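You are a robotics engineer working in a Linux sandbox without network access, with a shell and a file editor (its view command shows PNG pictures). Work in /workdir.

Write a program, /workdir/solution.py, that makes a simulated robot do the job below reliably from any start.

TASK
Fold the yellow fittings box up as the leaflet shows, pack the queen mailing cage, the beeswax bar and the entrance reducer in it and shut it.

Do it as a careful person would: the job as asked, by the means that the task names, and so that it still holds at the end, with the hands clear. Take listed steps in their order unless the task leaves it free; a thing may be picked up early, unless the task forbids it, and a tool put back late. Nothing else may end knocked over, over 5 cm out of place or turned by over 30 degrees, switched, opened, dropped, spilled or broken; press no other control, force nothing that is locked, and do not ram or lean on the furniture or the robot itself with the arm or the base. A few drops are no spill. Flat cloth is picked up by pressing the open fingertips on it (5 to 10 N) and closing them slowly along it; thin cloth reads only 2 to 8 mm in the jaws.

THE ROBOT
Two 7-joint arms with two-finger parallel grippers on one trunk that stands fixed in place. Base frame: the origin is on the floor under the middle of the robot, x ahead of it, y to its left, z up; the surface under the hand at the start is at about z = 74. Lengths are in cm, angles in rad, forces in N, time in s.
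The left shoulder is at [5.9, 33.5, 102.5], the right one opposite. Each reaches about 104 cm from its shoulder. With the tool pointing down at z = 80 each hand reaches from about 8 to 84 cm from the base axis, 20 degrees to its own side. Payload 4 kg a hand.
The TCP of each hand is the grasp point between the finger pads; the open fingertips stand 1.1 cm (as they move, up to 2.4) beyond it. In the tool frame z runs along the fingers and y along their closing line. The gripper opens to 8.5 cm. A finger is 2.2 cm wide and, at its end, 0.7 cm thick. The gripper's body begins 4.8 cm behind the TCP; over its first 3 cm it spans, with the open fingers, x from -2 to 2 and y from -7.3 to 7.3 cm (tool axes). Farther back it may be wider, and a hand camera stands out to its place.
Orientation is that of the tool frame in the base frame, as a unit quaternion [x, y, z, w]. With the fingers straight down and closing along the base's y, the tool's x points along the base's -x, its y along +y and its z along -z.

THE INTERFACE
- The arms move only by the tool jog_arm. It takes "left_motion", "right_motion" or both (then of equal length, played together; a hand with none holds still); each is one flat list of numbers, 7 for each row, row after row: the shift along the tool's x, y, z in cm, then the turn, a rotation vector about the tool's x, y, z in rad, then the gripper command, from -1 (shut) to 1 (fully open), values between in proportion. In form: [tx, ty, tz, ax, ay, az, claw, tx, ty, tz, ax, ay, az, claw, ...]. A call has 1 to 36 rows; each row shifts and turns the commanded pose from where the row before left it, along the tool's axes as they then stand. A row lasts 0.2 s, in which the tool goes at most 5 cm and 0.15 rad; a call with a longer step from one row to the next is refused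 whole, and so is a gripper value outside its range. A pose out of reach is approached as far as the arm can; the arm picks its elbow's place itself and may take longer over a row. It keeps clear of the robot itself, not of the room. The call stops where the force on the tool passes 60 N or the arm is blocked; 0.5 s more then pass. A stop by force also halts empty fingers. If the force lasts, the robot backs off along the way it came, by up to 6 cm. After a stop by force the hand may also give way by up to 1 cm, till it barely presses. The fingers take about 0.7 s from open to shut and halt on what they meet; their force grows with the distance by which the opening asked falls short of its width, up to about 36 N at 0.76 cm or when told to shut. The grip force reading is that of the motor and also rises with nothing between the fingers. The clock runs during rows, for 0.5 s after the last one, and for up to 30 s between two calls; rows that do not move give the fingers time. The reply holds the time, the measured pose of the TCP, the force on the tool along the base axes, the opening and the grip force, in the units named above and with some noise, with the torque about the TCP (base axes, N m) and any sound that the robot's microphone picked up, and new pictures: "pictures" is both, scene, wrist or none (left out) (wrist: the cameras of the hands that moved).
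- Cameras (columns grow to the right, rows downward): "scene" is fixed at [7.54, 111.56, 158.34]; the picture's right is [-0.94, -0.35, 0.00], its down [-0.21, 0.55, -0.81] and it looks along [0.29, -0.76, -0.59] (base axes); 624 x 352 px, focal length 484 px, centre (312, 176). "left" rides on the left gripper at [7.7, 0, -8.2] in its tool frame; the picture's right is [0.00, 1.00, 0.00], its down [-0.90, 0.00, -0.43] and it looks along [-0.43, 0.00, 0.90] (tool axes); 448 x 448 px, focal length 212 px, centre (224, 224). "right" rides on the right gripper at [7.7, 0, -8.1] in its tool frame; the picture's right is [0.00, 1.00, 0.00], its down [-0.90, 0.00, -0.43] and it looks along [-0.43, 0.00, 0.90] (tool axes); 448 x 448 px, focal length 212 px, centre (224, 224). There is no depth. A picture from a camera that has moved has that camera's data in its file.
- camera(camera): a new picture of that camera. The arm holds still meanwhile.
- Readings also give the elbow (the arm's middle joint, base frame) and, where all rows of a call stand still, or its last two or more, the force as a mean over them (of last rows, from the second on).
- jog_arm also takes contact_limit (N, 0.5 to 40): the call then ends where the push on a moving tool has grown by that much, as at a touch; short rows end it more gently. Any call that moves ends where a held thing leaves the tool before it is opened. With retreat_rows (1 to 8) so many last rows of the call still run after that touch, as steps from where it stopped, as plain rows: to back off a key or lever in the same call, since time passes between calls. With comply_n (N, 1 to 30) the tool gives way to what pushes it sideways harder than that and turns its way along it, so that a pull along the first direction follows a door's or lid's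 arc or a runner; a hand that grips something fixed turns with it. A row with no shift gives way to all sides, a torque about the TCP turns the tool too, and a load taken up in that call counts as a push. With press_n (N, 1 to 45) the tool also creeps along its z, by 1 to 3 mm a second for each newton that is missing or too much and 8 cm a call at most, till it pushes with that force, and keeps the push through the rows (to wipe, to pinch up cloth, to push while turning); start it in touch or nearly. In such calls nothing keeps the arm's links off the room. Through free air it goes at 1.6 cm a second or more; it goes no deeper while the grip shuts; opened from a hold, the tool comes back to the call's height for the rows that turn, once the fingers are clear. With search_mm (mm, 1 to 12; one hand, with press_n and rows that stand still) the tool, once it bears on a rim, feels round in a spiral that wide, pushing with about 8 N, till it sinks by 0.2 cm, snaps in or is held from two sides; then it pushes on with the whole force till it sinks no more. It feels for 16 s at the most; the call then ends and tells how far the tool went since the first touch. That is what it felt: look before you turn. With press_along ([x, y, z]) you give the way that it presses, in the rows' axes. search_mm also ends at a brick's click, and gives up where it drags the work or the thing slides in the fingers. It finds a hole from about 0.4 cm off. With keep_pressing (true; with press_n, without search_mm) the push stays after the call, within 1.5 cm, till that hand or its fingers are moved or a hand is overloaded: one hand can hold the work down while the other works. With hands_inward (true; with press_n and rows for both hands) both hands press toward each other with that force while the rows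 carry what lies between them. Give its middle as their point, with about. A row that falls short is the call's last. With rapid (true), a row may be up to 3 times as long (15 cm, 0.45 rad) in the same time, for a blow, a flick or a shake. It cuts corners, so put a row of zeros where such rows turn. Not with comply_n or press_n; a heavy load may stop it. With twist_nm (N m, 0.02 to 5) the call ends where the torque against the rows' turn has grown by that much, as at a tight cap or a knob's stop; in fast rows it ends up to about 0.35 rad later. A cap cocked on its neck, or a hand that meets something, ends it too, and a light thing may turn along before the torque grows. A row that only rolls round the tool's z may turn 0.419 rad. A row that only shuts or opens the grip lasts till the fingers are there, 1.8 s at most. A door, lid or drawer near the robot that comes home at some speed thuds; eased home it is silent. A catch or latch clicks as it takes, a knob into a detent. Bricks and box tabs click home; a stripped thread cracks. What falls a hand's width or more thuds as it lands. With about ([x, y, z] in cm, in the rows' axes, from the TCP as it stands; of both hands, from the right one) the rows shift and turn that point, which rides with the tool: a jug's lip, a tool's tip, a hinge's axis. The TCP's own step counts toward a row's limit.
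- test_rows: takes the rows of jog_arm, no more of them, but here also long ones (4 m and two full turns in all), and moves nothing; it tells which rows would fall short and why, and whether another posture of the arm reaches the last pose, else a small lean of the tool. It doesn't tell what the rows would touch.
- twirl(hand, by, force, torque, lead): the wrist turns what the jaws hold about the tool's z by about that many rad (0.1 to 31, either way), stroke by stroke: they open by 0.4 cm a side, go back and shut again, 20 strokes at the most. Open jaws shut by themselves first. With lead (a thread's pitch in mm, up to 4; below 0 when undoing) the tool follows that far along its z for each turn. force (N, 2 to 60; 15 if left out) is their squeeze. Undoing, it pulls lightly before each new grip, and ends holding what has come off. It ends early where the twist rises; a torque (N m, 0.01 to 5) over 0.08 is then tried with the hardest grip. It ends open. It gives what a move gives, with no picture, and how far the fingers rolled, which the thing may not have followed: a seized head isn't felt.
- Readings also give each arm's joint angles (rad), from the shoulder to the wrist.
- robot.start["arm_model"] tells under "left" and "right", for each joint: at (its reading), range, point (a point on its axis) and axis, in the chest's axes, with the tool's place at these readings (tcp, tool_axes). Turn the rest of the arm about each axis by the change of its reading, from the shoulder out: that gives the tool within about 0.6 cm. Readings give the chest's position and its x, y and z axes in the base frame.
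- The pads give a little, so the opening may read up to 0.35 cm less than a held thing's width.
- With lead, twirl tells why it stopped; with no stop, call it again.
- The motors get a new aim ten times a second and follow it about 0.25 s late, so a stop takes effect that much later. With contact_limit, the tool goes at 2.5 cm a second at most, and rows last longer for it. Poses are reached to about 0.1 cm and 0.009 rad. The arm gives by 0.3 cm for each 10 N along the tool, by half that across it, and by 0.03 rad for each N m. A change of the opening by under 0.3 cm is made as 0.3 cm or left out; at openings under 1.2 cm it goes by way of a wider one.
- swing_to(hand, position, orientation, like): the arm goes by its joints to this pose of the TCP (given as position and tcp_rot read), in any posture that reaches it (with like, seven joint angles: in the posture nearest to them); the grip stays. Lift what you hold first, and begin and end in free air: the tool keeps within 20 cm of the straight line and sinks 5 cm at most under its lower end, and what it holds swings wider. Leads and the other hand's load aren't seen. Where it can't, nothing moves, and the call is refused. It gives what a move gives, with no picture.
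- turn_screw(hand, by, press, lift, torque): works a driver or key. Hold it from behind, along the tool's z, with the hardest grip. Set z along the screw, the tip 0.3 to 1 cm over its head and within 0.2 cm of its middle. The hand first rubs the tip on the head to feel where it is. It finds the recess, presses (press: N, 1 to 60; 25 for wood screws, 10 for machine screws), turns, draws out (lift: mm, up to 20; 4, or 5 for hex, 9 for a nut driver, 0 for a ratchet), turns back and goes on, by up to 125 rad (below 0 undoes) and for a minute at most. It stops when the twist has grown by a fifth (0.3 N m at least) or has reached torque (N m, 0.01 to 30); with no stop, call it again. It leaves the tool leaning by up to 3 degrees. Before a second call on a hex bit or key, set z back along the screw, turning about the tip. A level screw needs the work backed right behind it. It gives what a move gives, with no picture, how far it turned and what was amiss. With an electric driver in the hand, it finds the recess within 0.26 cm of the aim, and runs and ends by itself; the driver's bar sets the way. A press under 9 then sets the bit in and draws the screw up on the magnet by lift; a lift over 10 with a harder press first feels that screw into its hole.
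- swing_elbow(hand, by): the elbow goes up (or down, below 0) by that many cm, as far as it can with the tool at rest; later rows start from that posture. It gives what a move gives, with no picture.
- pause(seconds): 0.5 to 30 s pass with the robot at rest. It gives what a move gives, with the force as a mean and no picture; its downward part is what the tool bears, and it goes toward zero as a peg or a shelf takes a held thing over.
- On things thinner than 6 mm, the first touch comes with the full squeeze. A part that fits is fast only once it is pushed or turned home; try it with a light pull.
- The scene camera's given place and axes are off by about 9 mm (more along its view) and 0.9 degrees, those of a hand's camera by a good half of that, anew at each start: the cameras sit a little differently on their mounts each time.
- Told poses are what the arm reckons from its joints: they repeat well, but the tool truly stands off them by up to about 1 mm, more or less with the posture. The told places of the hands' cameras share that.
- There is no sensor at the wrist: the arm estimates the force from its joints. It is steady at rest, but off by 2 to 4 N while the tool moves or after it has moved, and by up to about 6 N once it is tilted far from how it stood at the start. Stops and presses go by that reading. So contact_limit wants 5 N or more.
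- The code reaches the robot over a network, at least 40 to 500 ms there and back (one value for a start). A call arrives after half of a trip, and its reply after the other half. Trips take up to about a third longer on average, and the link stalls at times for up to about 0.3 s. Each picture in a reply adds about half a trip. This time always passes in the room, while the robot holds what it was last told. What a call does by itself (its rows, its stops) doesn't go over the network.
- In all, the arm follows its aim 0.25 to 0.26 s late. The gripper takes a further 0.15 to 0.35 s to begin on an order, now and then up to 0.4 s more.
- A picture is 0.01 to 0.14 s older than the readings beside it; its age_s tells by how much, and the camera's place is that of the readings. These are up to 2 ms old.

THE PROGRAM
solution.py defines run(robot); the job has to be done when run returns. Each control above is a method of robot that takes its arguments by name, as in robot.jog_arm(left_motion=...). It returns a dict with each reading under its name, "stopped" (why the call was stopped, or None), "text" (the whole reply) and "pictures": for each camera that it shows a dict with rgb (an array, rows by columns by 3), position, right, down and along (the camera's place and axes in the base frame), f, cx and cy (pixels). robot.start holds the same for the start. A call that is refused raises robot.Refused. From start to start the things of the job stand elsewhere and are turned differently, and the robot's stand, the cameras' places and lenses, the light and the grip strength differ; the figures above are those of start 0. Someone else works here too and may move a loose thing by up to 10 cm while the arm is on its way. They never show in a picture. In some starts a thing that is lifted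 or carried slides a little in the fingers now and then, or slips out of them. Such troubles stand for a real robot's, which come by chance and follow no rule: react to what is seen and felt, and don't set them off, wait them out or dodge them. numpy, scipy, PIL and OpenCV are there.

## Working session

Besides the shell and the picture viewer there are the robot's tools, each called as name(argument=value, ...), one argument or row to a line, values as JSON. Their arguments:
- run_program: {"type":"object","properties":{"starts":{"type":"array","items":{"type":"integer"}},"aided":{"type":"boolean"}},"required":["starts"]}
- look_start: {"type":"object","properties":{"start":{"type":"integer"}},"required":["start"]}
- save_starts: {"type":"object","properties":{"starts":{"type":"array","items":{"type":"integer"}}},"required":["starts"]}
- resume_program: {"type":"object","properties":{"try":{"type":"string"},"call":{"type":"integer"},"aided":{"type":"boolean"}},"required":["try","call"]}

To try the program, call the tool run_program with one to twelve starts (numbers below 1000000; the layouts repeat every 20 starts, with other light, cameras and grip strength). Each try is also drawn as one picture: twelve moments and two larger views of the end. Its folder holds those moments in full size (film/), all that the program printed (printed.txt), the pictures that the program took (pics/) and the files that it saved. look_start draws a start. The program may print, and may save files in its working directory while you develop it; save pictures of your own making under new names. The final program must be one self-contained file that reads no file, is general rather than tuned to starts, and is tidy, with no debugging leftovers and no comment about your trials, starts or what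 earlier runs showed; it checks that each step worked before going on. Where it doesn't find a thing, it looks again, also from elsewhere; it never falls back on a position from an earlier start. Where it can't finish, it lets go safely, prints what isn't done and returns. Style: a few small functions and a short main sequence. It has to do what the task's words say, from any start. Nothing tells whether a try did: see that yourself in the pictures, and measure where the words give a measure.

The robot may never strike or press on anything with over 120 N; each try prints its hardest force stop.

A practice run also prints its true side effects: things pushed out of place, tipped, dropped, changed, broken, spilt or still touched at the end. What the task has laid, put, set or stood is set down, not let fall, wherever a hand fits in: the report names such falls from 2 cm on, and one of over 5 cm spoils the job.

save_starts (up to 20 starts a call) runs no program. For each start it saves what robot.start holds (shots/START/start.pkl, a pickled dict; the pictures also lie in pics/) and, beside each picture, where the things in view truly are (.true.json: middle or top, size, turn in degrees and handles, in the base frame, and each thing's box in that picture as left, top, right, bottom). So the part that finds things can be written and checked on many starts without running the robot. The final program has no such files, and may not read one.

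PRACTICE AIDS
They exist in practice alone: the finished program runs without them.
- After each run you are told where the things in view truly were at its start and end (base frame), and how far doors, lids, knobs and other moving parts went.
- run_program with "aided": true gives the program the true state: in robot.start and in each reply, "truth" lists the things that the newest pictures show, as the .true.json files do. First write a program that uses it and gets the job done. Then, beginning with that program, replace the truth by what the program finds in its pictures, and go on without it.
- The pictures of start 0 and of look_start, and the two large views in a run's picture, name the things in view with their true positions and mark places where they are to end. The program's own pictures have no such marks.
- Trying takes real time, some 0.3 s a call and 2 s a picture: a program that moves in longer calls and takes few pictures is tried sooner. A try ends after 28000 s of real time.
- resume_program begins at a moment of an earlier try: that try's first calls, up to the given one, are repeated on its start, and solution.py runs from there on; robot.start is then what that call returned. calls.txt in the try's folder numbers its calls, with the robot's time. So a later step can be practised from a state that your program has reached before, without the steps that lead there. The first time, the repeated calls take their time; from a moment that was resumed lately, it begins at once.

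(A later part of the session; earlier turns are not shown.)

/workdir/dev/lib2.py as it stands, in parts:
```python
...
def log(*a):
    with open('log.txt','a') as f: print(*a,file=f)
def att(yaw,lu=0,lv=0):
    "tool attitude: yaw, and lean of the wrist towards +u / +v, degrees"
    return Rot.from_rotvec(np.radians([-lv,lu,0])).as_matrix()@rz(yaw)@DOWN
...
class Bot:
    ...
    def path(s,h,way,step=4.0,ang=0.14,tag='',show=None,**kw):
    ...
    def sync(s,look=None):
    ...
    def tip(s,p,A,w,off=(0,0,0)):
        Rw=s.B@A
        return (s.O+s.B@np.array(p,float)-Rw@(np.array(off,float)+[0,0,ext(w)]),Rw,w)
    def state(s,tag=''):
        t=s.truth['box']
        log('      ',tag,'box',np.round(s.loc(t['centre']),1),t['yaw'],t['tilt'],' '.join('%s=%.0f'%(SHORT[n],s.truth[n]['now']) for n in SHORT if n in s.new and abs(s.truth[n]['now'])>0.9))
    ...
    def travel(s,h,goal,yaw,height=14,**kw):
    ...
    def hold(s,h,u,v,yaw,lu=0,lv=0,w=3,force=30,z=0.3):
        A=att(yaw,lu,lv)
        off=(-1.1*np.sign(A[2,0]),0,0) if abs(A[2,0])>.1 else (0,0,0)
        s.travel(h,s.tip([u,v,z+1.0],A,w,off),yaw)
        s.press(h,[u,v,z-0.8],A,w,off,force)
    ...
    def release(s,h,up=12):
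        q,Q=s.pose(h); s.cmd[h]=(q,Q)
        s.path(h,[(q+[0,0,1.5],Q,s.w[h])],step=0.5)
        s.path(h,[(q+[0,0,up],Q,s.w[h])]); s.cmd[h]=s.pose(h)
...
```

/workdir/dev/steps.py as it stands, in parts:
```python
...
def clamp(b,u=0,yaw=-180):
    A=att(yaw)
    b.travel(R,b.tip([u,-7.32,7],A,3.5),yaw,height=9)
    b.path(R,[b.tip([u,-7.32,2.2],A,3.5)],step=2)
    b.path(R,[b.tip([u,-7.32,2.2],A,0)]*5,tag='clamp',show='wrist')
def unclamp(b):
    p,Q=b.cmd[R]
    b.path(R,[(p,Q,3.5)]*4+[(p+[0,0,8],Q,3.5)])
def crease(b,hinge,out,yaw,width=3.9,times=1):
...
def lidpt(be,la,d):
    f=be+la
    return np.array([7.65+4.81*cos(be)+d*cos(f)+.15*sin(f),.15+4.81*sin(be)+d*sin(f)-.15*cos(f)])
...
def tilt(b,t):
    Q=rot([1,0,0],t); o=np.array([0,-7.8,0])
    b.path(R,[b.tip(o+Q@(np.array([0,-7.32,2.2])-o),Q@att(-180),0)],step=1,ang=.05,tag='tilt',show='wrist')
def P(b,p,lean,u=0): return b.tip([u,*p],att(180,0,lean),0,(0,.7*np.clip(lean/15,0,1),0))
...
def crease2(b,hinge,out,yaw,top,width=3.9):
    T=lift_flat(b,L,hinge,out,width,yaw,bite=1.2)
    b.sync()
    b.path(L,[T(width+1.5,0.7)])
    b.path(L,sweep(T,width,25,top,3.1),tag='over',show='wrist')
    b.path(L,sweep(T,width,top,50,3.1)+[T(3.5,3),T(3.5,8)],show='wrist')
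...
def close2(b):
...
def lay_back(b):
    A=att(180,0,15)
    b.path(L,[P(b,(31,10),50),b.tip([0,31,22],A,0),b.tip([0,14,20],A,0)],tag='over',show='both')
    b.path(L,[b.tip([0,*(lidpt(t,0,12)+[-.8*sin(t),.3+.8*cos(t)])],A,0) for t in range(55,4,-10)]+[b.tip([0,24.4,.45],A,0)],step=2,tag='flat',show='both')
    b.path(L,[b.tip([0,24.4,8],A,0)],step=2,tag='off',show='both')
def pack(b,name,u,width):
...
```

resume_program(
  try="025_start4",
  call=99,
  aided=true,
)

```text
start 4: the program ran to its end; ended at 250 s after 17 calls; force stops 0; side effects: kit box lid is still touched; picture: runs/040_start4/film.png
truly, at the start (base frame, cm): yellow fittings box middle [47.4, 15.6, 74.1], turned -6.0 degrees; queen mailing cage middle [33.2, -6.2, 75.0], turned -26.0 degrees; yellow fittings box inside top [47.5, 15.8, 74.3], turned -6.0 degrees; beeswax bar middle [46.7, -16.1, 74.9], turned -89.0 degrees; entrance reducer middle [60.6, -15.0, 74.9], turned -58.0 degrees; yellow fittings box back wall middle [48.4, 25.6, 74.1], turned to -0.0 degrees (shut 90.0, open 0.0); yellow fittings box right back ear middle [59.4, 24.5, 74.1], turned to 0.0 degrees (shut 90.0, open 0.0); yellow fittings box lid middle [49.4, 35.1, 74.1], turned to 0.0 degrees (shut 90.0, open 0.0); yellow fittings box right lid wing middle [59.4, 34.5, 74.1], turned to 0.0 degrees (shut 90.0, open 0.0); fittings box leaflet middle [75.2, 34.6, 87.3], turned -77.0 degrees; yellow fittings box right side middle [58.5, 14.5, 74.1], turned to 0.0 degrees (shut 90.0, open 0.0); yellow fittings box left back ear middle [37.4, 26.7, 74.1], turned to 0.0 degrees (shut 90.0, open 0.0); yellow fittings box left lid wing middle [39.4, 36.4, 74.1], turned to 0.0 degrees (shut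 90.0, open 0.0); yellow fittings box lid flap middle [50.3, 44.2, 74.1], turned to 0.0 degrees (shut 90.0, open 0.0); yellow fittings box inner wall middle [45.9, 0.2, 74.1], turned to 0.0 degrees (shut 90.0, open 0.0); yellow fittings box left side middle [36.4, 16.7, 74.1], turned to 0.0 degrees (shut 90.0, open 0.0)
truly, at the end (base frame, cm): yellow fittings box middle [48.0, 15.9, 75.6], turned 0.0 degrees; queen mailing cage middle [33.2, -6.2, 75.0], turned -26.0 degrees; yellow fittings box inside top [48.0, 16.1, 75.7], turned 0.0 degrees; beeswax bar middle [46.7, -16.1, 74.9], turned -89.0 degrees; entrance reducer middle [60.6, -15.0, 74.9], turned -58.0 degrees; yellow fittings box lid middle [48.0, 35.4, 74.1], turned to 2.7 degrees (shut 90.0, open 0.0); yellow fittings box back wall middle [48.0, 25.9, 74.3], turned to 6.6 degrees (shut 90.0, open 0.0); yellow fittings box left lid wing middle [37.9, 35.7, 74.2], turned to 0.4 degrees (shut 90.0, open 0.0); yellow fittings box left back ear middle [42.0, 23.8, 76.8], turned to 84.3 degrees (shut 90.0, open 0.0); yellow fittings box right back ear middle [54.0, 23.8, 76.8], turned to 84.6 degrees (shut 90.0, open 0.0); yellow fittings box lid flap middle [48.0, 44.3, 75.1], turned to 28.3 degrees (shut 90.0, open 0.0); yellow fittings box right lid wing middle [58.0, 35.7, 74.1], turned to 0.0 degrees (shut 90.0, open 0.0); yellow fittings box left side middle [39.3, 16.3, 78.0], turned to 89.5 degrees (shut 90.0, open 0.0); yellow fittings box right side middle [56.7, 16.3, 78.0], turned to 89.5 degrees (shut 90.0, open 0.0); yellow fittings box wall top middle [48.0, 9.4, 81.5], turned to 87.5 degrees (shut 90.0, open 0.0); yellow fittings box front wall middle [48.0, 8.7, 79.2], turned to 89.4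 degrees (shut 90.0, open 0.0)
truly, parts that move: yellow fittings box back wall turns from 90 (shut) to 0 (open) degrees: -0 at the start, -1.3 to 81.5 on the way, 6.6 at the end; yellow fittings box right back ear turns from 90 (shut) to 0 (open) degrees: 0 at the start, 0 to 84.8 on the way, 84.6 at the end; yellow fittings box lid turns from 90 (shut) to 0 (open) degrees: 0 at the start, -0.4 to 20.5 on the way, 2.7 at the end; yellow fittings box right lid wing turns from 90 (shut) to 0 (open) degrees: 0 at the start, 0 to 0 on the way, 0 at the end; yellow fittings box right side turns from 90 (shut) to 0 (open) degrees: 0 at the start, 0 to 89.5 on the way, 89.5 at the end; yellow fittings box left back ear turns from 90 (shut) to 0 (open) degrees: 0 at the start, 0 to 89 on the way, 84.3 at the end; yellow fittings box left lid wing turns from 90 (shut) to 0 (open) degrees: 0 at the start, 0 to 0.4 on the way, 0.4 at the end; yellow fittings box lid flap turns from 90 (shut) to 0 (open) degrees: 0 at the start, 0 to 28.9 on the way, 28.3 at the end
```

```bash
cd /workdir; dev/l
```

```text
  sync [47.98 15.74 74.  ] -0.2 5
        box [ 0.  -0.   0.2] 0.0 0 nS=90 fS=90 fFE=90 nBE=84 fBE=85 FW=90 WT=92 IW=89
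2 behind l tip [ 0.01 34.44  0.98] err [ 0.01 -0.   -0.09] 0.004 F [-0.   2.6  1.6] w 0.0  elb [ 19.  73. 107.]
3 tilt r tip [ 0.09 -7.77  2.28] err [ 0.08 -0.01  0.05] 0.010 F [ 1.6 -1.2  1.8] w 0.97  elb [ 19.   2. 122.]
        box [ 0.1 -0.1  1.6] 0.0 10 nS=90 fS=90 fFE=90 nBE=84 fBE=85 FW=90 WT=91 IW=89 BW=-1
4 under l tip [ 0.17 25.99  1.56] err [0.15 1.05 0.49] 0.014 F [ 0.  22.5  4.6] w 0.0  elb [ 20.  72. 109.]
        box [ 0.3 -1.8  0.1] 0.0 0 nS=90 fS=90 fFE=90 nBE=84 FW=90 WT=88 IW=91 LID=20 FL=6
5 tilt r tip [ 0.46 -8.87  2.36] err [ 0.46 -1.47  0.18] 0.034 F [  0.6 -25.    2.9] w 0.97  elb [ 19.   3. 119.]
        box [ 0.4 -1.6  0.3] 0.0 1 nS=90 fS=90 fFE=90 nBE=84 FW=90 WT=89 IW=91 LID=18 FL=19
6 up l tip [ 0.03  7.35 14.43] err [ 0.04 -0.02  0.05] 0.006 F [-1.7  5.2 -1. ] w 0.0  elb [ 24.  66. 120.]
        box [0.  0.1 0.2] 0.0 0 nS=90 fS=90 fFE=90 nBE=89 FW=90 WT=89 BW=82 LID=18 FL=29
7 back l tip [ 0.04 22.82  8.76] err [ 0.04 -0.    0.05] 0.004 F [-2.1  2.   0.1] w 0.0  elb [ 19.  71. 114.]
        box [0.  0.1 0.2] 0.0 1 nS=90 fS=90 fFE=90 nBE=84 FW=90 WT=89 IW=91 LID=7 FL=29
8 over l tip [ 0.09 13.94 20.02] err [ 0.1  -0.07  0.02] 0.008 F [-0.9  3.1  0. ] w 0.0  elb [ 22.  53. 135.]
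        box [0.  0.1 0.2] 0.0 0 nS=90 fS=90 fFE=90 nBE=84 fBE=85 FW=90 WT=89 IW=91 BW=30 LID=7 FL=29
9 flat l tip [-0.07 24.3   0.47] err [-0.06 -0.1   0.02] 0.007 F [-0.7  1.   1.9] w 0.0  elb [ 27.  62. 126.]
        box [0.  0.1 0.2] 0.0 1 nS=90 fS=90 fFE=90 nBE=84 FW=90 WT=89 FL=28
10 off l tip [ 0.03 24.34  8.04] err [ 0.04 -0.06  0.04] 0.006 F [-0.9  3.6 -2.4] w 0.0  elb [ 23.  60. 129.]
        box [0.  0.1 0.2] 0.0 1 nS=90 fS=90 nFE=90 fFE=90 FW=90 WT=89 IW=92 LID=3 FL=28
  sync [47.96 15.76 74.  ] 0.3 4
        box [0.  0.  0.1] 0.0 0 nS=90 fS=90 nFE=90 nBE=84 fBE=85 FW=89 WT=88 IW=92 LID=4 FL=28
16 hold r tip [-2.92 17.46  0.76] err [ 0.11  0.01 -0.14] 0.013 F [ -4.5 -13.3  30.4] w 4.92  elb [ 22.   2. 119.]
  sync [47.97 15.89 74.  ] -0.1 4
        box [0.  0.  1.6] 0.0 9 nS=90 fS=90 nBE=84 fBE=85 WT=88 IW=92 BW=7 LID=3 FL=28
MARK 17
```

```bash
cd /workdir; cat >> dev/steps.py <<'E'
def raise_back(b,length=18.2):
    d=length-1.7
    b.travel(L,P(b,(12.46+length+3.5,1.6),50),180,height=12,tag='behind')
    tilt(b,10)
    b.path(L,[P(b,(12.46+d,1.6),50)],step=2,tag='under',show='wrist')
    tilt(b,0)
    b.path(L,[P(b,lidpt(t,6,d),50) for t in range(10,41,10)],step=2,tag='40',show='wrist')
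    b.path(L,[P(b,lidpt(t,8,np.interp(t,[40,80],[d,10])),50) for t in (50,60,70,80,90)],step=2,tag='up',show='both')
    b.path(L,[P(b,lidpt(70,8,10),50),P(b,lidpt(55,8,11),50),P(b,lidpt(35,5,d),50)],step=2,tag='back',show='both')
E
dev/mk <<'E'
def run(robot):
    b=Bot(robot); b.sync(R); b.state(); b.w[L]=0; b.w[R]=0
    raise_back(b); lay_back(b)
    b.travel(L,b.tip([0,32,12],att(270),3),270)
    unclamp(b); b.sync(R); b.state()
    b.hold(R,-3,16.5,-90,0,-30,w=4.5); b.sync(L); b.state(); log('MARK',b.n)
    crease2(b,(0,26.75),(0,1),270,108)
    crease(b,(8.2,20.3),(1,0),180)
    b.travel(L,b.tip([0,32,12],att(0),3),0)
    b.release(R,3); b.hold(R,3,16.5,-90,0,-30,w=4.5); b.sync(R)
    crease(b,(-8.2,20.3),(-1,0),0)
    b.travel(L,b.tip([0,36,12],att(180),3),180)
    b.release(R,6); b.travel(R,b.tip([0,-7.32,9],att(-180),3.5),-180); b.sync(R)
    clamp(b); b.sync(L); log('MARK',b.n)
    raise_back(b,14.3); unclamp(b); b.sync(R); log('MARK',b.n)
    pack(b,'queen mailing cage',-4.6,3.2); pack(b,'beeswax bar',4.6,3.4); pack(b,'entrance reducer',0,1.9)
    b.sync(R); log('MARK',b.n)
    close2(b)
E
```

```text
(no output)
```

resume_program(
  try="025_start4",
  call=99,
  aided=true,
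)

```text
start 4: the program ran to its end; ended at 500 s after 123 calls; force stops 0; side effects: none; picture: runs/041_start4/film.png
truly, at the start (base frame, cm): yellow fittings box middle [47.4, 15.6, 74.1], turned -6.0 degrees; queen mailing cage middle [33.2, -6.2, 75.0], turned -26.0 degrees; yellow fittings box inside top [47.5, 15.8, 74.3], turned -6.0 degrees; beeswax bar middle [46.7, -16.1, 74.9], turned -89.0 degrees; entrance reducer middle [60.6, -15.0, 74.9], turned -58.0 degrees; yellow fittings box back wall middle [48.4, 25.6, 74.1], turned to -0.0 degrees (shut 90.0, open 0.0); yellow fittings box right back ear middle [59.4, 24.5, 74.1], turned to 0.0 degrees (shut 90.0, open 0.0); yellow fittings box lid middle [49.4, 35.1, 74.1], turned to 0.0 degrees (shut 90.0, open 0.0); yellow fittings box right lid wing middle [59.4, 34.5, 74.1], turned to 0.0 degrees (shut 90.0, open 0.0); fittings box leaflet middle [75.2, 34.6, 87.3], turned -77.0 degrees; yellow fittings box right side middle [58.5, 14.5, 74.1], turned to 0.0 degrees (shut 90.0, open 0.0); yellow fittings box left back ear middle [37.4, 26.7, 74.1], turned to 0.0 degrees (shut 90.0, open 0.0); yellow fittings box left lid wing middle [39.4, 36.4, 74.1], turned to 0.0 degrees (shut 90.0, open 0.0); yellow fittings box lid flap middle [50.3, 44.2, 74.1], turned to 0.0 degrees (shut 90.0, open 0.0); yellow fittings box inner wall middle [45.9, 0.2, 74.1], turned to 0.0 degrees (shut 90.0, open 0.0); yellow fittings box left side middle [36.4, 16.7, 74.1], turned to 0.0 degrees (shut 90.0, open 0.0)
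truly, at the end (base frame, cm): entrance reducer middle [69.8, -14.2, 74.9], turned -55.0 degrees; yellow fittings box wall top middle [48.7, 8.8, 79.0], turned to 87.3 degrees (shut 90.0, open 0.0); yellow fittings box lid flap middle [48.6, 9.7, 78.2], turned to 90.6 degrees (shut 90.0, open 0.0); yellow fittings box front wall middle [48.7, 8.5, 76.6], turned to 89.4 degrees (shut 90.0, open 0.0); yellow fittings box inner wall middle [48.7, 9.2, 76.6], turned to 91.9 degrees (shut 90.0, open 0.0); yellow fittings box lid middle [48.6, 16.9, 79.6], turned to 87.8 degrees (shut 90.0, open 0.0); yellow fittings box right lid wing middle [58.6, 16.7, 79.9], turned to -9.4 degrees (shut 90.0, open 0.0); yellow fittings box left lid wing middle [40.3, 16.4, 77.8], turned to 87.9 degrees (shut 90.0, open 0.0); yellow fittings box left side middle [39.9, 16.1, 76.6], turned to 89.3 degrees (shut 90.0, open 0.0); yellow fittings box right side middle [57.3, 16.3, 76.6], turned to 89.0 degrees (shut 90.0, open 0.0); yellow fittings box back wall middle [48.5, 24.0, 76.6], turned to 87.4 degrees (shut 90.0, open 0.0); fittings box leaflet middle [75.5, 34.6, 87.3], turned -77.0 degrees
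truly, parts that move: yellow fittings box back wall turns from 90 (shut) to 0 (open) degrees: -0 at the start, -1.3 to 90.5 on the way, 87.4 at the end; yellow fittings box right back ear turns from 90 (shut) to 0 (open) degrees: 0 at the start, 0 to 90.1 on the way, 89.3 at the end; yellow fittings box lid turns from 90 (shut) to 0 (open) degrees: 0 at the start, -0.3 to 92.7 on the way, 87.8 at the end; yellow fittings box right lid wing turns from 90 (shut) to 0 (open) degrees: 0 at the start, -17.7 to 0.4 on the way, -9.4 at the end; yellow fittings box right side turns from 90 (shut) to 0 (open) degrees: 0 at the start, 0 to 89.5 on the way, 89 at the end; yellow fittings box left back ear turns from 90 (shut) to 0 (open) degrees: 0 at the start, 0 to 90.1 on the way, 90.1 at the end; yellow fittings box left lid wing turns from 90 (shut) to 0 (open) degrees: 0 at the start, 0 to 172 on the way, 87.9 at the end; yellow fittings box lid flap turns from 90 (shut) to 0 (open) degrees: 0 at the start, 0 to 103.3 on the way, 90.6 at the end
```

```bash
cd /workdir; dev/l 150 | grep -v "table\|bite" | sed 's/nS=[89][0-9] fS=[89][0-9]//; s/FW=[89][0-9] WT=[89][0-9] IW=[89][0-9]//'
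```

```text
  sync [47.98 15.74 74.  ] -0.2 5
        box [ 0.  -0.   0.2] 0.0 0  fFE=90 nBE=84 fBE=85 
2 behind l tip [-0.02 34.5   1.  ] err [-0.01 -0.11 -0.06] 0.005 F [0.4 2.6 1.1] w 0.0  elb [ 19.  73. 107.]
3 tilt r tip [-0.04 -7.71  2.24] err [-0.04  0.02  0.02] 0.013 F [ 1.  -1.1  1.3] w 0.97  elb [ 19.   2. 122.]
        box [ 0.  -0.1  1.5] 0.0 9  fFE=90 nBE=84 fBE=85  BW=-1
4 under l tip [-0.01 29.37  1.08] err [-0.   -0.04  0.03] 0.009 F [-1.6  3.3 -1.1] w 0.0  elb [ 19.  73. 108.]
        box [ 0.  -0.1  1.4] 0.0 9  fFE=90 nBE=84 
5 tilt r tip [-0.08 -7.25  2.24] err [-0.09  0.08  0.06] 0.007 F [ 1.4 -2.6 -1.3] w 0.97  elb [ 18.   4. 119.]
        box [0.  0.1 0.2] 0.0 0  fFE=90 nBE=84  LID=5
6 40 l tip [ 0.06 23.34 14.52] err [ 0.07 -0.03  0.06] 0.009 F [-1.8  4.2 -1. ] w 0.0  elb [ 18.  70. 118.]
        box [0.  0.2 0.4] 0.0 1  fFE=90 nBE=85  LID=13 FL=2
7 up l tip [ 0.03  6.85 14.36] err [ 0.04 -0.01  0.02] 0.007 F [-1.6  5.9  0. ] w 0.0  elb [ 25.  66. 121.]
        box [-0.1  0.1  0.2] 0.0 0  fFE=90 fBE=89 FW=90 WT=91 BW=86 LID=15 FL=1
8 back l tip [ 0.06 24.8  12.95] err [0.06 0.02 0.09] 0.006 F [-0.7  1.6 -1.1] w 0.0  elb [ 18.  71. 116.]
        box [0.  0.1 0.2] 0.0 0  fFE=90 nBE=85  LID=5 FL=1
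9 over l tip [ 0.11 13.97 20.1 ] err [ 0.12 -0.03  0.1 ] 0.008 F [-1.9  3.5 -2.3] w 0.0  elb [ 22.  53. 136.]
        box [0.  0.1 0.2] 0.0 1  fFE=90 nBE=84 fBE=85  BW=32 LID=4 FL=1
10 flat l tip [-0.05 24.35  0.45] err [-0.03 -0.05  0.  ] 0.008 F [ 0.8  2.8 -0.1] w 0.0  elb [ 27.  61. 126.]
        box [0.  0.1 0.2] 0.0 1  fFE=90 nBE=84 FW=90 WT=91 FL=1
11 off l tip [ 0.05 24.37  8.08] err [ 0.06 -0.04  0.08] 0.007 F [ 0.3  1.7 -1.5] w 0.0  elb [ 23.  60. 130.]
        box [0.  0.1 0.2] 0.0 1  nFE=90 fFE=90  LID=1 FL=1
  sync [47.96 15.84 74.  ] -0.4 4
        box [ 0.  -0.   0.1] 0.0 0  nFE=90 nBE=84 fBE=85  LID=1 FL=1
17 hold r tip [-2.96 17.49  0.75] err [ 0.14  0.03 -0.16] 0.014 F [ -4.7 -12.   30.3] w 4.92  elb [ 22.   2. 119.]
  sync [47.96 15.86 74.  ] -0.3 4
        box [0.  0.  1.2] 0.0 7  nBE=84 fBE=85 WT=90 IW=90 BW=6 FL=1
MARK 18
22 lift l tip [ 0.04 29.13  3.09] err [0.05 0.21 0.12] 0.007 F [-0.   7.4  0.2] w 3.0  elb [ 29.  48. 135.]
        box [0.  0.  1.2] 0.0 7  nBE=84 fBE=85 WT=90 IW=90 BW=7 FL=35
  sync [47.96 15.91 74.  ] -0.3 4
25 over l tip [ 0.06 27.24  3.06] err [ 0.07  0.19 -0.09] 0.007 F [-1.5  7.2 -1. ] w 3.0  elb [ 29.  47. 135.]
        box [ 0.  -0.   1.2] 0.0 7  nBE=84 fBE=85 WT=90 IW=90 BW=7 FL=103
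        box [ 0.  -0.   1.2] 0.0 7  nBE=84 fBE=85 WT=90 IW=90 BW=7 FL=52
30 lift l tip [10.31 20.3   3.23] err [-0.05  0.   -0.04] 0.002 F [-2.2  0.4 -1.9] w 3.0  elb [ 36.  50. 127.]
        box [ 0.  -0.   1.2] 0.0 7  nBE=84 fBE=85 IW=90 BW=7 FL=52
  sync [47.96 15.91 74.  ] -0.3 4
33 over l tip [ 6.13 20.26  0.33] err [ 0.02 -0.05  0.43] 0.003 F [-3.6  1.5 12.9] w 3.04  elb [ 35.  51. 128.]
        box [0.  0.1 1.2] 0.0 7  nBE=84 fBE=85 IW=90 BW=7 FL=52
        box [0.  0.1 1.1] 0.0 7  nBE=84 fBE=85 IW=90 BW=7 FL=52
41 hold r tip [ 3.14 17.49  0.77] err [ 0.19  0.09 -0.14] 0.021 F [ -4.1 -10.8  30.6] w 4.92  elb [ 27.   1. 115.]
  sync [47.98 16.01 74.  ] -0.5 4
46 lift l tip [-11.1   20.37   3.15] err [-0.7   0.05  0.16] 0.021 F [-14.9   1.9   8. ] w 3.08  elb [ 27.  64. 122.]
        box [0.6 0.3 1.2] 0.0 8  nBE=84 fBE=85 FW=89 WT=89 BW=7 FL=52 nW=25
  sync [48.56 16.26 74.  ] -0.4 5
49 over l tip [-6.4  20.26  0.67] err [-0.28 -0.05  0.76] 0.008 F [-11.3   1.1  20.3] w 3.15  elb [ 30.  63. 119.]
        box [0.  0.  1.2] 0.0 8  nBE=84 fBE=85 FW=89 WT=89 BW=7 FL=52 nW=172
        box [0.  0.  1.2] 0.0 8  nBE=84 fBE=85 WT=89 IW=90 BW=7 FL=52 nW=92
  sync [48.56 16.14 74.  ] -0.4 5
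60 clamp r tip [ 0.01 -7.24  2.17] err [-0.01  0.07 -0.01] 0.008 F [ 1.  -1.3  0.3] w 0.97  elb [ 19.   3. 120.]
        box [0.  0.2 0.2] 0.0 0  fFE=90 nBE=84 fBE=84  BW=9 LID=2 FL=52
  sync [48.56 16.26 74.  ] -0.4 5
MARK 61
62 behind l tip [ 0.02 30.75  1.01] err [ 0.02  0.04 -0.05] 0.005 F [-1.5  4.2 -0.1] w 0.0  elb [ 21.  71. 111.]
63 tilt r tip [ 0.05 -7.66  2.29] err [0.04 0.04 0.06] 0.004 F [-0.3  0.3 -0.5] w 0.97  elb [ 20.   0. 123.]
        box [ 0.  -0.1  1.6] 0.0 10  fFE=90 nBE=84 fBE=84 FW=90 WT=90 LID=2 FL=52 nW=92
64 under l tip [ 0.01 25.46  1.04] err [ 0.01 -0.05 -0.01] 0.007 F [-3.2  4.8 -1.1] w 0.0  elb [ 22.  71. 112.]
        box [ 0.  -0.1  1.5] 0.0 10  fFE=90 nBE=84 fBE=84 FW=90 WT=90 LID=2 FL=52 nW=92
65 tilt r tip [ 0.07 -7.31  2.17] err [ 0.05  0.   -0.01] 0.008 F [ 0.6 -0.2 -0.1] w 0.97  elb [ 19.   3. 120.]
        box [0.  0.  0.2] 0.0 0  fFE=90 nBE=84 fBE=84 FW=90 WT=90 LID=3 FL=52 nW=92
66 40 l tip [ 0.05 20.61 11.6 ] err [ 0.06 -0.04 -0.05] 0.007 F [-0.6  5.4 -3.2] w 0.0  elb [ 21.  68. 120.]
        box [0.  0.  0.2] 0.0 0  fFE=90 fBE=85  LID=7 FL=52 nW=92
67 up l tip [ 0.03  6.81 14.29] err [ 0.04 -0.05 -0.06] 0.005 F [0.7 6.5 0.6] w 0.0  elb [ 25.  64. 124.]
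        box [0.  0.  0.2] 0.0 0  fFE=90 nBE=89 FW=90 WT=90 BW=87 LID=13 FL=51 nW=92
68 back l tip [ 0.02 21.79 10.37] err [ 0.03 -0.    0.01] 0.004 F [-2.2  2.4  1.3] w 0.0  elb [ 21.  69. 119.]
        box [0.  0.  0.2] 0.0 0  fFE=90 fBE=85  LID=5 FL=51 nW=92
  sync [48.56 16.3  74.  ] -0.2 5
MARK 70
  TRAVEL off right [ 0.   -0.   -0.27] 0.010804523504770559 [0.77, 0.559, 0.428, 1.607, -0.269, 1.026, 2.88]
  sync [48.53 16.27 74.  ] -0.4 3
74 above r tip [-15.11 -22.65   6.1 ] err [ 0.08 -0.07  0.1 ] 0.009 F [-0.3 -1.7  0.4] w 5.68  elb [ 16. -13. 138.]
        box [-0.   0.   0.1] 0.0 0 nS=89 nBE=85 fBE=85  BW=37 LID=5 FL=51 nW=92
76 grip r tip [-15.2  -22.61   0.62] err [-0.01 -0.02  0.07] 0.009 F [ 1.1 -2.  -0.6] w 3.19  elb [ 19. -11. 136.]
        box [-0.   0.   0.1] 0.0 0 nS=89 nBE=85 fBE=85  BW=37 LID=5 FL=51 nW=92
77 over r tip [-4.61  0.05  5.91] err [-0.01 -0.14 -0.15] 0.005 F [ 2.5 -2.  -2. ] w 3.19  elb [ 19.   1. 124.]
        box [-0.  -0.1  0.1] 0.0 0 nS=89 fFE=90 nBE=85  BW=37 LID=5 FL=51 nW=92
  TRAVEL off right [-0.01 -0.14 -0.15] 0.0048796180905002155 [1.236, 1.03, 0.756, 1.105, -0.667, 1.239, 1.031]
80 down r tip [-4.65  0.19  0.91] err [0. 0. 0.] 0.005 F [ 1.6 -2.3  1. ] w 3.19 touch elb [ 19.   2. 122.]
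81 up r tip [-4.67  0.2   9.95] err [-0.01 -0.01 -0.02] 0.004 F [ 0.9 -1.4  0.7] w 4.01  elb [ 19.  -0. 126.]
        box [-0.  -0.1  0.1] 0.0 0 nS=89 nBE=85 fBE=85  BW=37 LID=5 FL=51 nW=92
queen mailing cage [-4.63  0.2   1.3 ] -89.62552311327717
  sync [48.5  16.23 74.  ] 0.0 3
84 above r tip [ -1.78 -32.23   5.94] err [ 0.03  0.11 -0.06] 0.005 F [ 1.3 -1.5  0.9] w 5.87  elb [ 24. -12. 134.]
        box [ 0.  -0.   0.1] 0.0 0 fFE=90 nBE=85 fBE=85  BW=37 LID=5 FL=51 nW=92
86 grip r tip [ -1.73 -32.29   0.54] err [0.08 0.05 0.01] 0.005 F [ 0.8 -0.5  1.3] w 3.25  elb [ 27. -11. 131.]
        box [ 0.  -0.   0.1] 0.0 0 fFE=90 nBE=85 fBE=85  BW=37 LID=5 FL=51 nW=92
87 over r tip [4.6  0.29 6.07] err [-0.01  0.09  0.03] 0.006 F [-0.2 -1.9 -1. ] w 3.25  elb [ 27.  -0. 119.]
        box [ 0.  -0.   0.1] 0.0 0 fS=89 fFE=90 fBE=85  BW=37 LID=5 FL=51 nW=92
89 down r tip [4.59 0.24 0.83] err [0. 0. 0.] 0.007 F [ 0.1 -1.7 -0.4] w 3.25 touch elb [ 27.   1. 116.]
90 up r tip [4.61 0.18 9.89] err [ 0.01 -0.06 -0.02] 0.007 F [ 0.5 -1.1 -1. ] w 4.24  elb [ 27.  -1. 120.]
        box [ 0.  -0.   0.1] 0.0 0 fS=89 fFE=90 fBE=85  BW=37 LID=5 FL=51 nW=92
beeswax bar [4.6  0.17 1.2 ] -89.0
  sync [48.47 16.23 74.  ] 0.4 3
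93 above r tip [ 11.96 -31.28   6.01] err [0.04 0.03 0.  ] 0.004 F [ 1.7 -1.1  0.4] w 4.45  elb [ 33. -14. 128.]
        box [ 0.  -0.   0.1] 0.0 0  fFE=90 nBE=85 fBE=85 BW=37 LID=5 FL=51 nW=92
95 grip r tip [ 11.95 -31.3    0.56] err [0.03 0.01 0.02] 0.004 F [ 1.1 -1.5  0.2] w 1.12  elb [ 35. -13. 126.]
        box [ 0.  -0.   0.1] 0.0 0 fS=89 fFE=90 nBE=85 fBE=85 FW=89 BW=37 LID=5 FL=51 nW=92
96 over r tip [-0.08  0.21  6.1 ] err [-0.08  0.01  0.1 ] 0.008 F [ 0.7 -1.9  0.2] w 1.12  elb [ 22.   1. 122.]
        box [ 0.  -0.   0.1] 0.0 0  fFE=90 nBE=85 fBE=85  BW=37 LID=5 FL=51
98 down r tip [-0.01  0.21  0.33] err [-0.01  0.01  0.03] 0.003 F [-0.2 -1.3  0.5] w 1.12  elb [ 23.   2. 119.]
99 up r tip [-0.04  0.12  9.42] err [-0.04 -0.08  0.07] 0.003 F [ 0.5 -1.1 -0.7] w 2.72  elb [ 22.   0. 123.]
        box [ 0.  -0.   0.1] 0.0 0  fFE=90 nBE=85  LID=5 FL=51 nW=92
entrance reducer [ 21.13 -30.57   0.9 ] -55.37447688672283
  sync [48.46 16.24 74.  ] 0.3 4
MARK 100
103 hold r tip [-2.96 -7.83  4.33] err [ 0.    0.05 -0.18] 0.020 F [-1.4 -4.3 14.5] w 1.77  elb [ 30. -10. 128.]
  sync [48.48 16.24 74.  ] 0.5 5
MARK 104
105 40 l tip [ 3.01  2.74 11.03] err [ 0.02 -0.01 -0.  ] 0.007 F [-1.1  5.2  0. ] w 0.0  elb [ 30.  62. 122.]
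        box [0.  0.1 0.1] 0.0 0  nBE=90 fBE=90 FW=90 WT=88 BW=90 LID=40 FL=51 nW=92
106 open l tip [ 3.04 -0.74 13.91] err [ 0.04 -0.03  0.07] 0.007 F [-1.8  6.3 -0.5] w 8.4  elb [ 31.  58. 125.]
        box [0.  0.1 0.1] 0.0 0  nBE=90 fBE=90 FW=90 WT=88 BW=90 LID=44 FL=51 nW=92
107 58 l tip [ 3.03 -3.17 10.48] err [ 0.03 -0.06  0.07] 0.003 F [ 0.3  2.3 -1. ] w 8.4  elb [ 33.  38. 135.]
        box [0.  0.1 0.1] 0.0 0  fBE=90  BW=90 LID=57 FL=56 nW=92
108 tuck l tip [ 2.99 -2.29  9.72] err [ 0.   -0.15  0.05] 0.005 F [-3.3 -4.   1.3] w 6.29  elb [ 33.  34. 135.]
        box [0.  0.1 0.1] 0.0 0  fBE=89  BW=84 LID=67 FL=91 nW=91
109 65 l tip [ 3.   -2.78  8.44] err [ 0.01 -0.14 -0.  ] 0.010 F [-2.1 -1.   2.4] w 6.29  elb [ 33.  30. 134.]
        box [0.  0.1 0.1] 0.0 0  fFE=90 fBE=89  LID=73 FL=93 nW=90
110 70 l tip [ 3.   -3.06  7.54] err [ 0.   -0.16  0.01] 0.007 F [-2.3 -1.5  1.4] w 6.29  elb [ 34.  27. 133.]
        box [0.  0.1 0.1] 0.0 0  fFE=90 fBE=89  LID=77 FL=94 nW=90
111 75 l tip [ 3.01 -3.26  6.59] err [ 0.02 -0.18 -0.01] 0.005 F [-1.5 -1.8  2.4] w 6.29  elb [ 34.  24. 132.]
        box [0.  0.1 0.1] 1.0 0  fFE=90 fBE=89  LID=81 FL=95 nW=89
112 78 l tip [ 3.   -3.35  6.04] err [-0.   -0.19  0.  ] 0.008 F [-0.2 -2.9 -0.3] w 6.29  elb [ 35.  23. 132.]
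        box [0.  0.1 0.1] 1.0 0  fFE=90 fBE=89  LID=83 FL=94 nW=89 fW=-1
113 let l tip [ 3.01 -3.91  6.65] err [ 0.02 -0.02  0.01] 0.007 F [-1.8  0.6  1.6] w 7.45  elb [ 34.  30. 133.]
        box [0.  0.1 0.1] 1.0 0  fFE=90 fBE=89  LID=84 FL=93 nW=89 fW=-1
        box [0.  0.1 0.1] 1.0 0  fFE=90  BW=86 LID=84 FL=92 nW=89 fW=-1
115 shut l tip [ 3.04 -3.88  5.37] err [0.05 0.11 0.29] 0.010 F [-3.5  5.1  9.7] w 7.64  elb [ 35.  32. 133.]
        box [ 0.1 -0.   0.1] 1.0 0  fFE=90  BW=87 LID=93 FL=87 nW=88 fW=-18
  sync [48.58 16.18 74.  ] 0.7 4
        box [0.  0.  0.1] 1.0 0  fFE=90  BW=87 LID=88 FL=91 nW=88 fW=-9
  sync [48.58 16.18 74.  ] 0.7 4
        box [0.  0.  0.1] 1.0 0   BW=87 LID=88 FL=91 nW=88 fW=-9
  sync [48.58 16.18 74.  ] 0.7 4
        box [0.  0.  0.1] 1.0 0   BW=87 LID=88 FL=91 nW=88 fW=-9
```

```bash
cd /workdir; dev/l 170 | grep "table\|bite\|lift"; for r in 038 025 019; do echo $r; grep -A1 "table\|bite\|lift" runs/${r}_start4/log.txt | cut -c1-150 | grep -v "^--"| sed 's/nS=[89][0-9] fS=[89][0-9]//; s/FW=[89][0-9] WT=[89][0-9] IW=[89][0-9]//'; done
```

```text
20 table l tip [-0.08 32.7   0.06] err [0. 0. 0.] 0.004 F [-1.1  2.7  1.3] w 3.0 touch elb [ 29.  51. 132.]
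21 bite l tip [-0.05 31.8   0.11] err [-0.05  1.2   0.05] 0.022 F [-2.1 21.1 -1.9] w 3.0  elb [ 30.  50. 133.]
22 lift l tip [ 0.04 29.13  3.09] err [0.05 0.21 0.12] 0.007 F [-0.   7.4  0.2] w 3.0  elb [ 29.  48. 135.]
28 table l tip [14.29 20.29  0.36] err [0. 0. 0.] 0.007 F [-1.2  0.5 -2.2] w 3.0 touch elb [ 39.  49. 124.]
29 bite l tip [11.98 20.31  0.36] err [-0.02  0.01  0.  ] 0.003 F [-0.5  0.5 -0.3] w 3.0  elb [ 38.  50. 125.]
30 lift l tip [10.31 20.3   3.23] err [-0.05  0.   -0.04] 0.002 F [-2.2  0.4 -1.9] w 3.0  elb [ 36.  50. 127.]
44 table l tip [-14.2   20.41   0.07] err [0. 0. 0.] 0.008 F [-0.4  1.5  1. ] w 2.96 touch elb [ 28.  65. 120.]
45 bite l tip [-12.91  20.4    0.07] err [-0.86  0.1  -0.01] 0.024 F [-19.6   6.1   4.2] w 3.04  elb [ 28.  64. 120.]
46 lift l tip [-11.1   20.37   3.15] err [-0.7   0.05  0.16] 0.021 F [-14.9   1.9   8. ] w 3.08  elb [ 27.  64. 122.]
038
3 table l tip [ 0.   32.72  0.06] err [0. 0. 0.] 0.003 F [-3.2  0.9  0.8] w 3.0 touch elb [ 28.  50. 135.]
4 bite l tip [ 0.02 31.84  0.11] err [0.02 1.23 0.05] 0.024 F [-2.1 23.3 -1.6] w 3.0  elb [ 28.  48. 135.]
5 lift l tip [ 0.09 29.65  3.7 ] err [0.08 0.7  0.73] 0.017 F [-3.  13.2 13.2] w 3.08  elb [ 26.  46. 137.]
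        box [ 0.  -0.   0.2] 0.0 0  nBE=84 fBE=85 FW=89 WT=90 FL=30
11 table l tip [14.26 20.4   0.08] err [0. 0. 0.] 0.003 F [-0.8  1.5 -0.2] w 3.0 touch elb [ 36.  49. 127.]
12 bite l tip [13.09 20.53  0.4 ] err [1.02 0.22 0.32] 0.029 F [15.5  1.3 -2.1] w 3.0  elb [ 35.  49. 128.]
13 lift l tip [11.08 20.51  3.6 ] err [0.67 0.2  0.61] 0.022 F [7.9 4.  3.3] w 3.08  elb [ 33.  49. 131.]
        box [-0.2  0.3  0.2] 0.0 0  nBE=84 fBE=85 IW=89 FL=53 fW=28
27 table l tip [-14.15  20.27   0.06] err [0. 0. 0.] 0.005 F [-1.9  1.2  0.3] w 3.0 touch elb [ 26.  64. 122.]
28 bite l tip [-12.71  20.44   0.06] err [-0.68  0.14  0.  ] 0.014 F [-15.5   2.5   3.7] w 3.0  elb [ 26.  64. 122.]
29 lift l tip [-11.06  20.41   3.17] err [-0.67  0.11  0.2 ] 0.014 F [-15.5   3.2   9.5] w 3.08  elb [ 25.  64. 124.]
        box [0.6 0.2 0.2] 0.0 0  nBE=84 fBE=85 WT=90 IW=89 FL=52 nW=26 fW=92
025
23 table l tip [-0.03 32.8   0.07] err [0. 0. 0.] 0.008 F [0.1 1.5 1.6] w 3.0 touch elb [ 30.  50. 133.]
24 bite l tip [-0.06 31.84  0.1 ] err [-0.05  1.24  0.03] 0.025 F [-0.8 23.  -0.3] w 3.0  elb [ 30.  48. 133.]
25 lift l tip [ 0.02 29.6   3.71] err [0.03 0.65 0.73] 0.018 F [-5.1 13.6 12.7] w 3.08  elb [ 29.  47. 135.]
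        box [-0.  -0.   0.2] 0.0 0  fBE=85 FW=89 WT=90 FL=31
35 table l tip [14.2  20.28  0.33] err [0. 0. 0.] 0.003 F [-0.4  1.2 -1.7] w 3.0 touch elb [ 39.  48. 124.]
36 bite l tip [11.99 20.3   0.36] err [-0.02 -0.    0.03] 0.002 F [0.6 1.6 1.4] w 3.0  elb [ 38.  48. 126.]
37 lift l tip [10.37 20.27  3.17] err [ 0.01 -0.03 -0.07] 0.002 F [ 0.4  1.1 -1.6] w 3.0  elb [ 36.  48. 128.]
        box [-0.   0.1  0.2] 0.0 0  nBE=84 fBE=85 IW=89 FL=97
50 table l tip [-14.15  20.28   0.09] err [0. 0. 0.] 0.005 F [-0.   2.6 -1.5] w 3.0 touch elb [ 28.  63. 122.]
51 bite l tip [-12.79  20.48   0.06] err [-0.74  0.18 -0.03] 0.020 F [-16.1   6.1   4.6] w 3.08  elb [ 28.  63. 122.]
52 lift l tip [-11.1   20.47   3.11] err [-0.69  0.16  0.11] 0.023 F [-15.1   3.7   5.6] w 3.08  elb [ 27.  63. 123.]
        box [0.7 0.3 0.2] 0.0 0  nBE=84 fBE=85 WT=90 FL=97 nW=22
019
5 table r tip [-15.58   0.03   0.03] err [0. 0. 0.] 0.004 F [ 1.  -1.5  0. ] w 3.04 touch elb [ 33.  -9. 124.]
6 bite r tip [-14.06   0.09   0.07] err [-0.83  0.09  0.04] 0.013 F [-11.8  -2.    2.3] w 3.04  elb [ 34. -10. 124.]
7 lift r tip [-11.82   0.06   4.13] err [-0.73  0.06  0.48] 0.013 F [-9.9 -2.3  8.2] w 3.08  elb [ 34. -11. 125.]
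        box [ 0.5 -0.   0.1] -6.0 0 nS=26
23 table l tip [15.52 -0.02  0.06] err [0. 0. 0.] 0.003 F [-0.6  1.5 -2.2] w 2.96 touch elb [ 40.  26. 126.]
24 bite l tip [14.44  0.13  0.51] err [1.16 0.14 0.45] 0.035 F [18.5  2.3 -1.7] w 2.96  elb [ 39.  26. 127.]
25 lift l tip [11.91  0.16  4.39] err [0.79 0.16 0.71] 0.025 F [8.9 1.6 5.7] w 2.96  elb [ 37.  27. 130.]
        box [-0.1  0.1  0.1] -6.0 0 nS=85 fS=30 nFE=-34 nBE=-34
51 table r tip [  0.03 -19.82   0.02] err [0. 0. 0.] 0.002 F [1.2 0.5 0.9] w 3.0 touch elb [ 20.  -0. 125.]
52 bite r tip [  0.   -18.86   0.02] err [ 0.01 -0.97  0.  ] 0.020 F [ -1.5 -16.5   2.5] w 3.04  elb [ 20.   0. 124.]
53 lift r tip [ -0.02 -13.57   8.18] err [-0.02 -0.08 -0.02] 0.006 F [ 0.5 -5.3  1.2] w 3.04  elb [ 17.  -0. 127.]
        box [0.6 0.3 0.1] -4.0 0  nFE=90 fFE=75 nBE=-34 fBE=-34 FW=13 WT=10
```

```bash
cd /workdir; ls runs/041_start4/pics/*.png | xargs -n1 basename | tr '\n' ' '; python3 - <<'E'
import cv2,numpy as np,glob
fs=sorted(glob.glob('runs/041_start4/pics/*_left.png')); gs=sorted(glob.glob('runs/041_start4/pics/*_right.png')); hs=sorted(glob.glob('runs/019_start4/pics/*t.png'))
print(len(fs),len(gs),len(hs))
sel=[fs[5],fs[12],gs[6],gs[-9],hs[0],hs[8]]
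ims=[cv2.resize(cv2.imread(f),(640,640),interpolation=cv2.INTER_CUBIC) for f in sel]
cv2.imwrite('pics/m.png',np.vstack([np.hstack(ims[:3]),np.hstack(ims[3:])]))
E
```

```text
135_left.png 136_right.png 138_right.png 139_left.png 140_right.png 142_left.png 143_left.png 143_scene.png 144_left.png 144_scene.png 145_left.png 145_scene.png 146_left.png 146_scene.png 147_left.png 147_scene.png 150_right.png 155_left.png 160_left.png 163_left.png 164_left.png 170_left.png 172_left.png 173_left.png 173_scene.png 182_right.png 187_left.png 189_left.png 191_left.png 191_scene.png 192_left.png 192_scene.png 198_right.png 201_right.png 203_left.png 205_right.png 206_left.png 207_right.png 208_left.png 209_left.png 209_scene.png 210_left.png 210_scene.png 212_right.png 215_right.png 216_right.png 218_right.png 219_right.png 224_right.png 226_right.png 227_right.png 229_right.png 230_right.png 234_right.png 236_right.png 237_right.png 239_right.png 240_right.png 244_right.png 245_right.png 249_right.png 250_left.png 251_left.png 251_scene.png 252_left.png 252_scene.png 253_left.png 253_scene.png 254_left.png 255_left.png 256_left.png 257_left.png 258_left.png 258_scene.png 259_right.png 260_left.png 263_right.png 266_left.png 269_scene.png 35 29 40
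```

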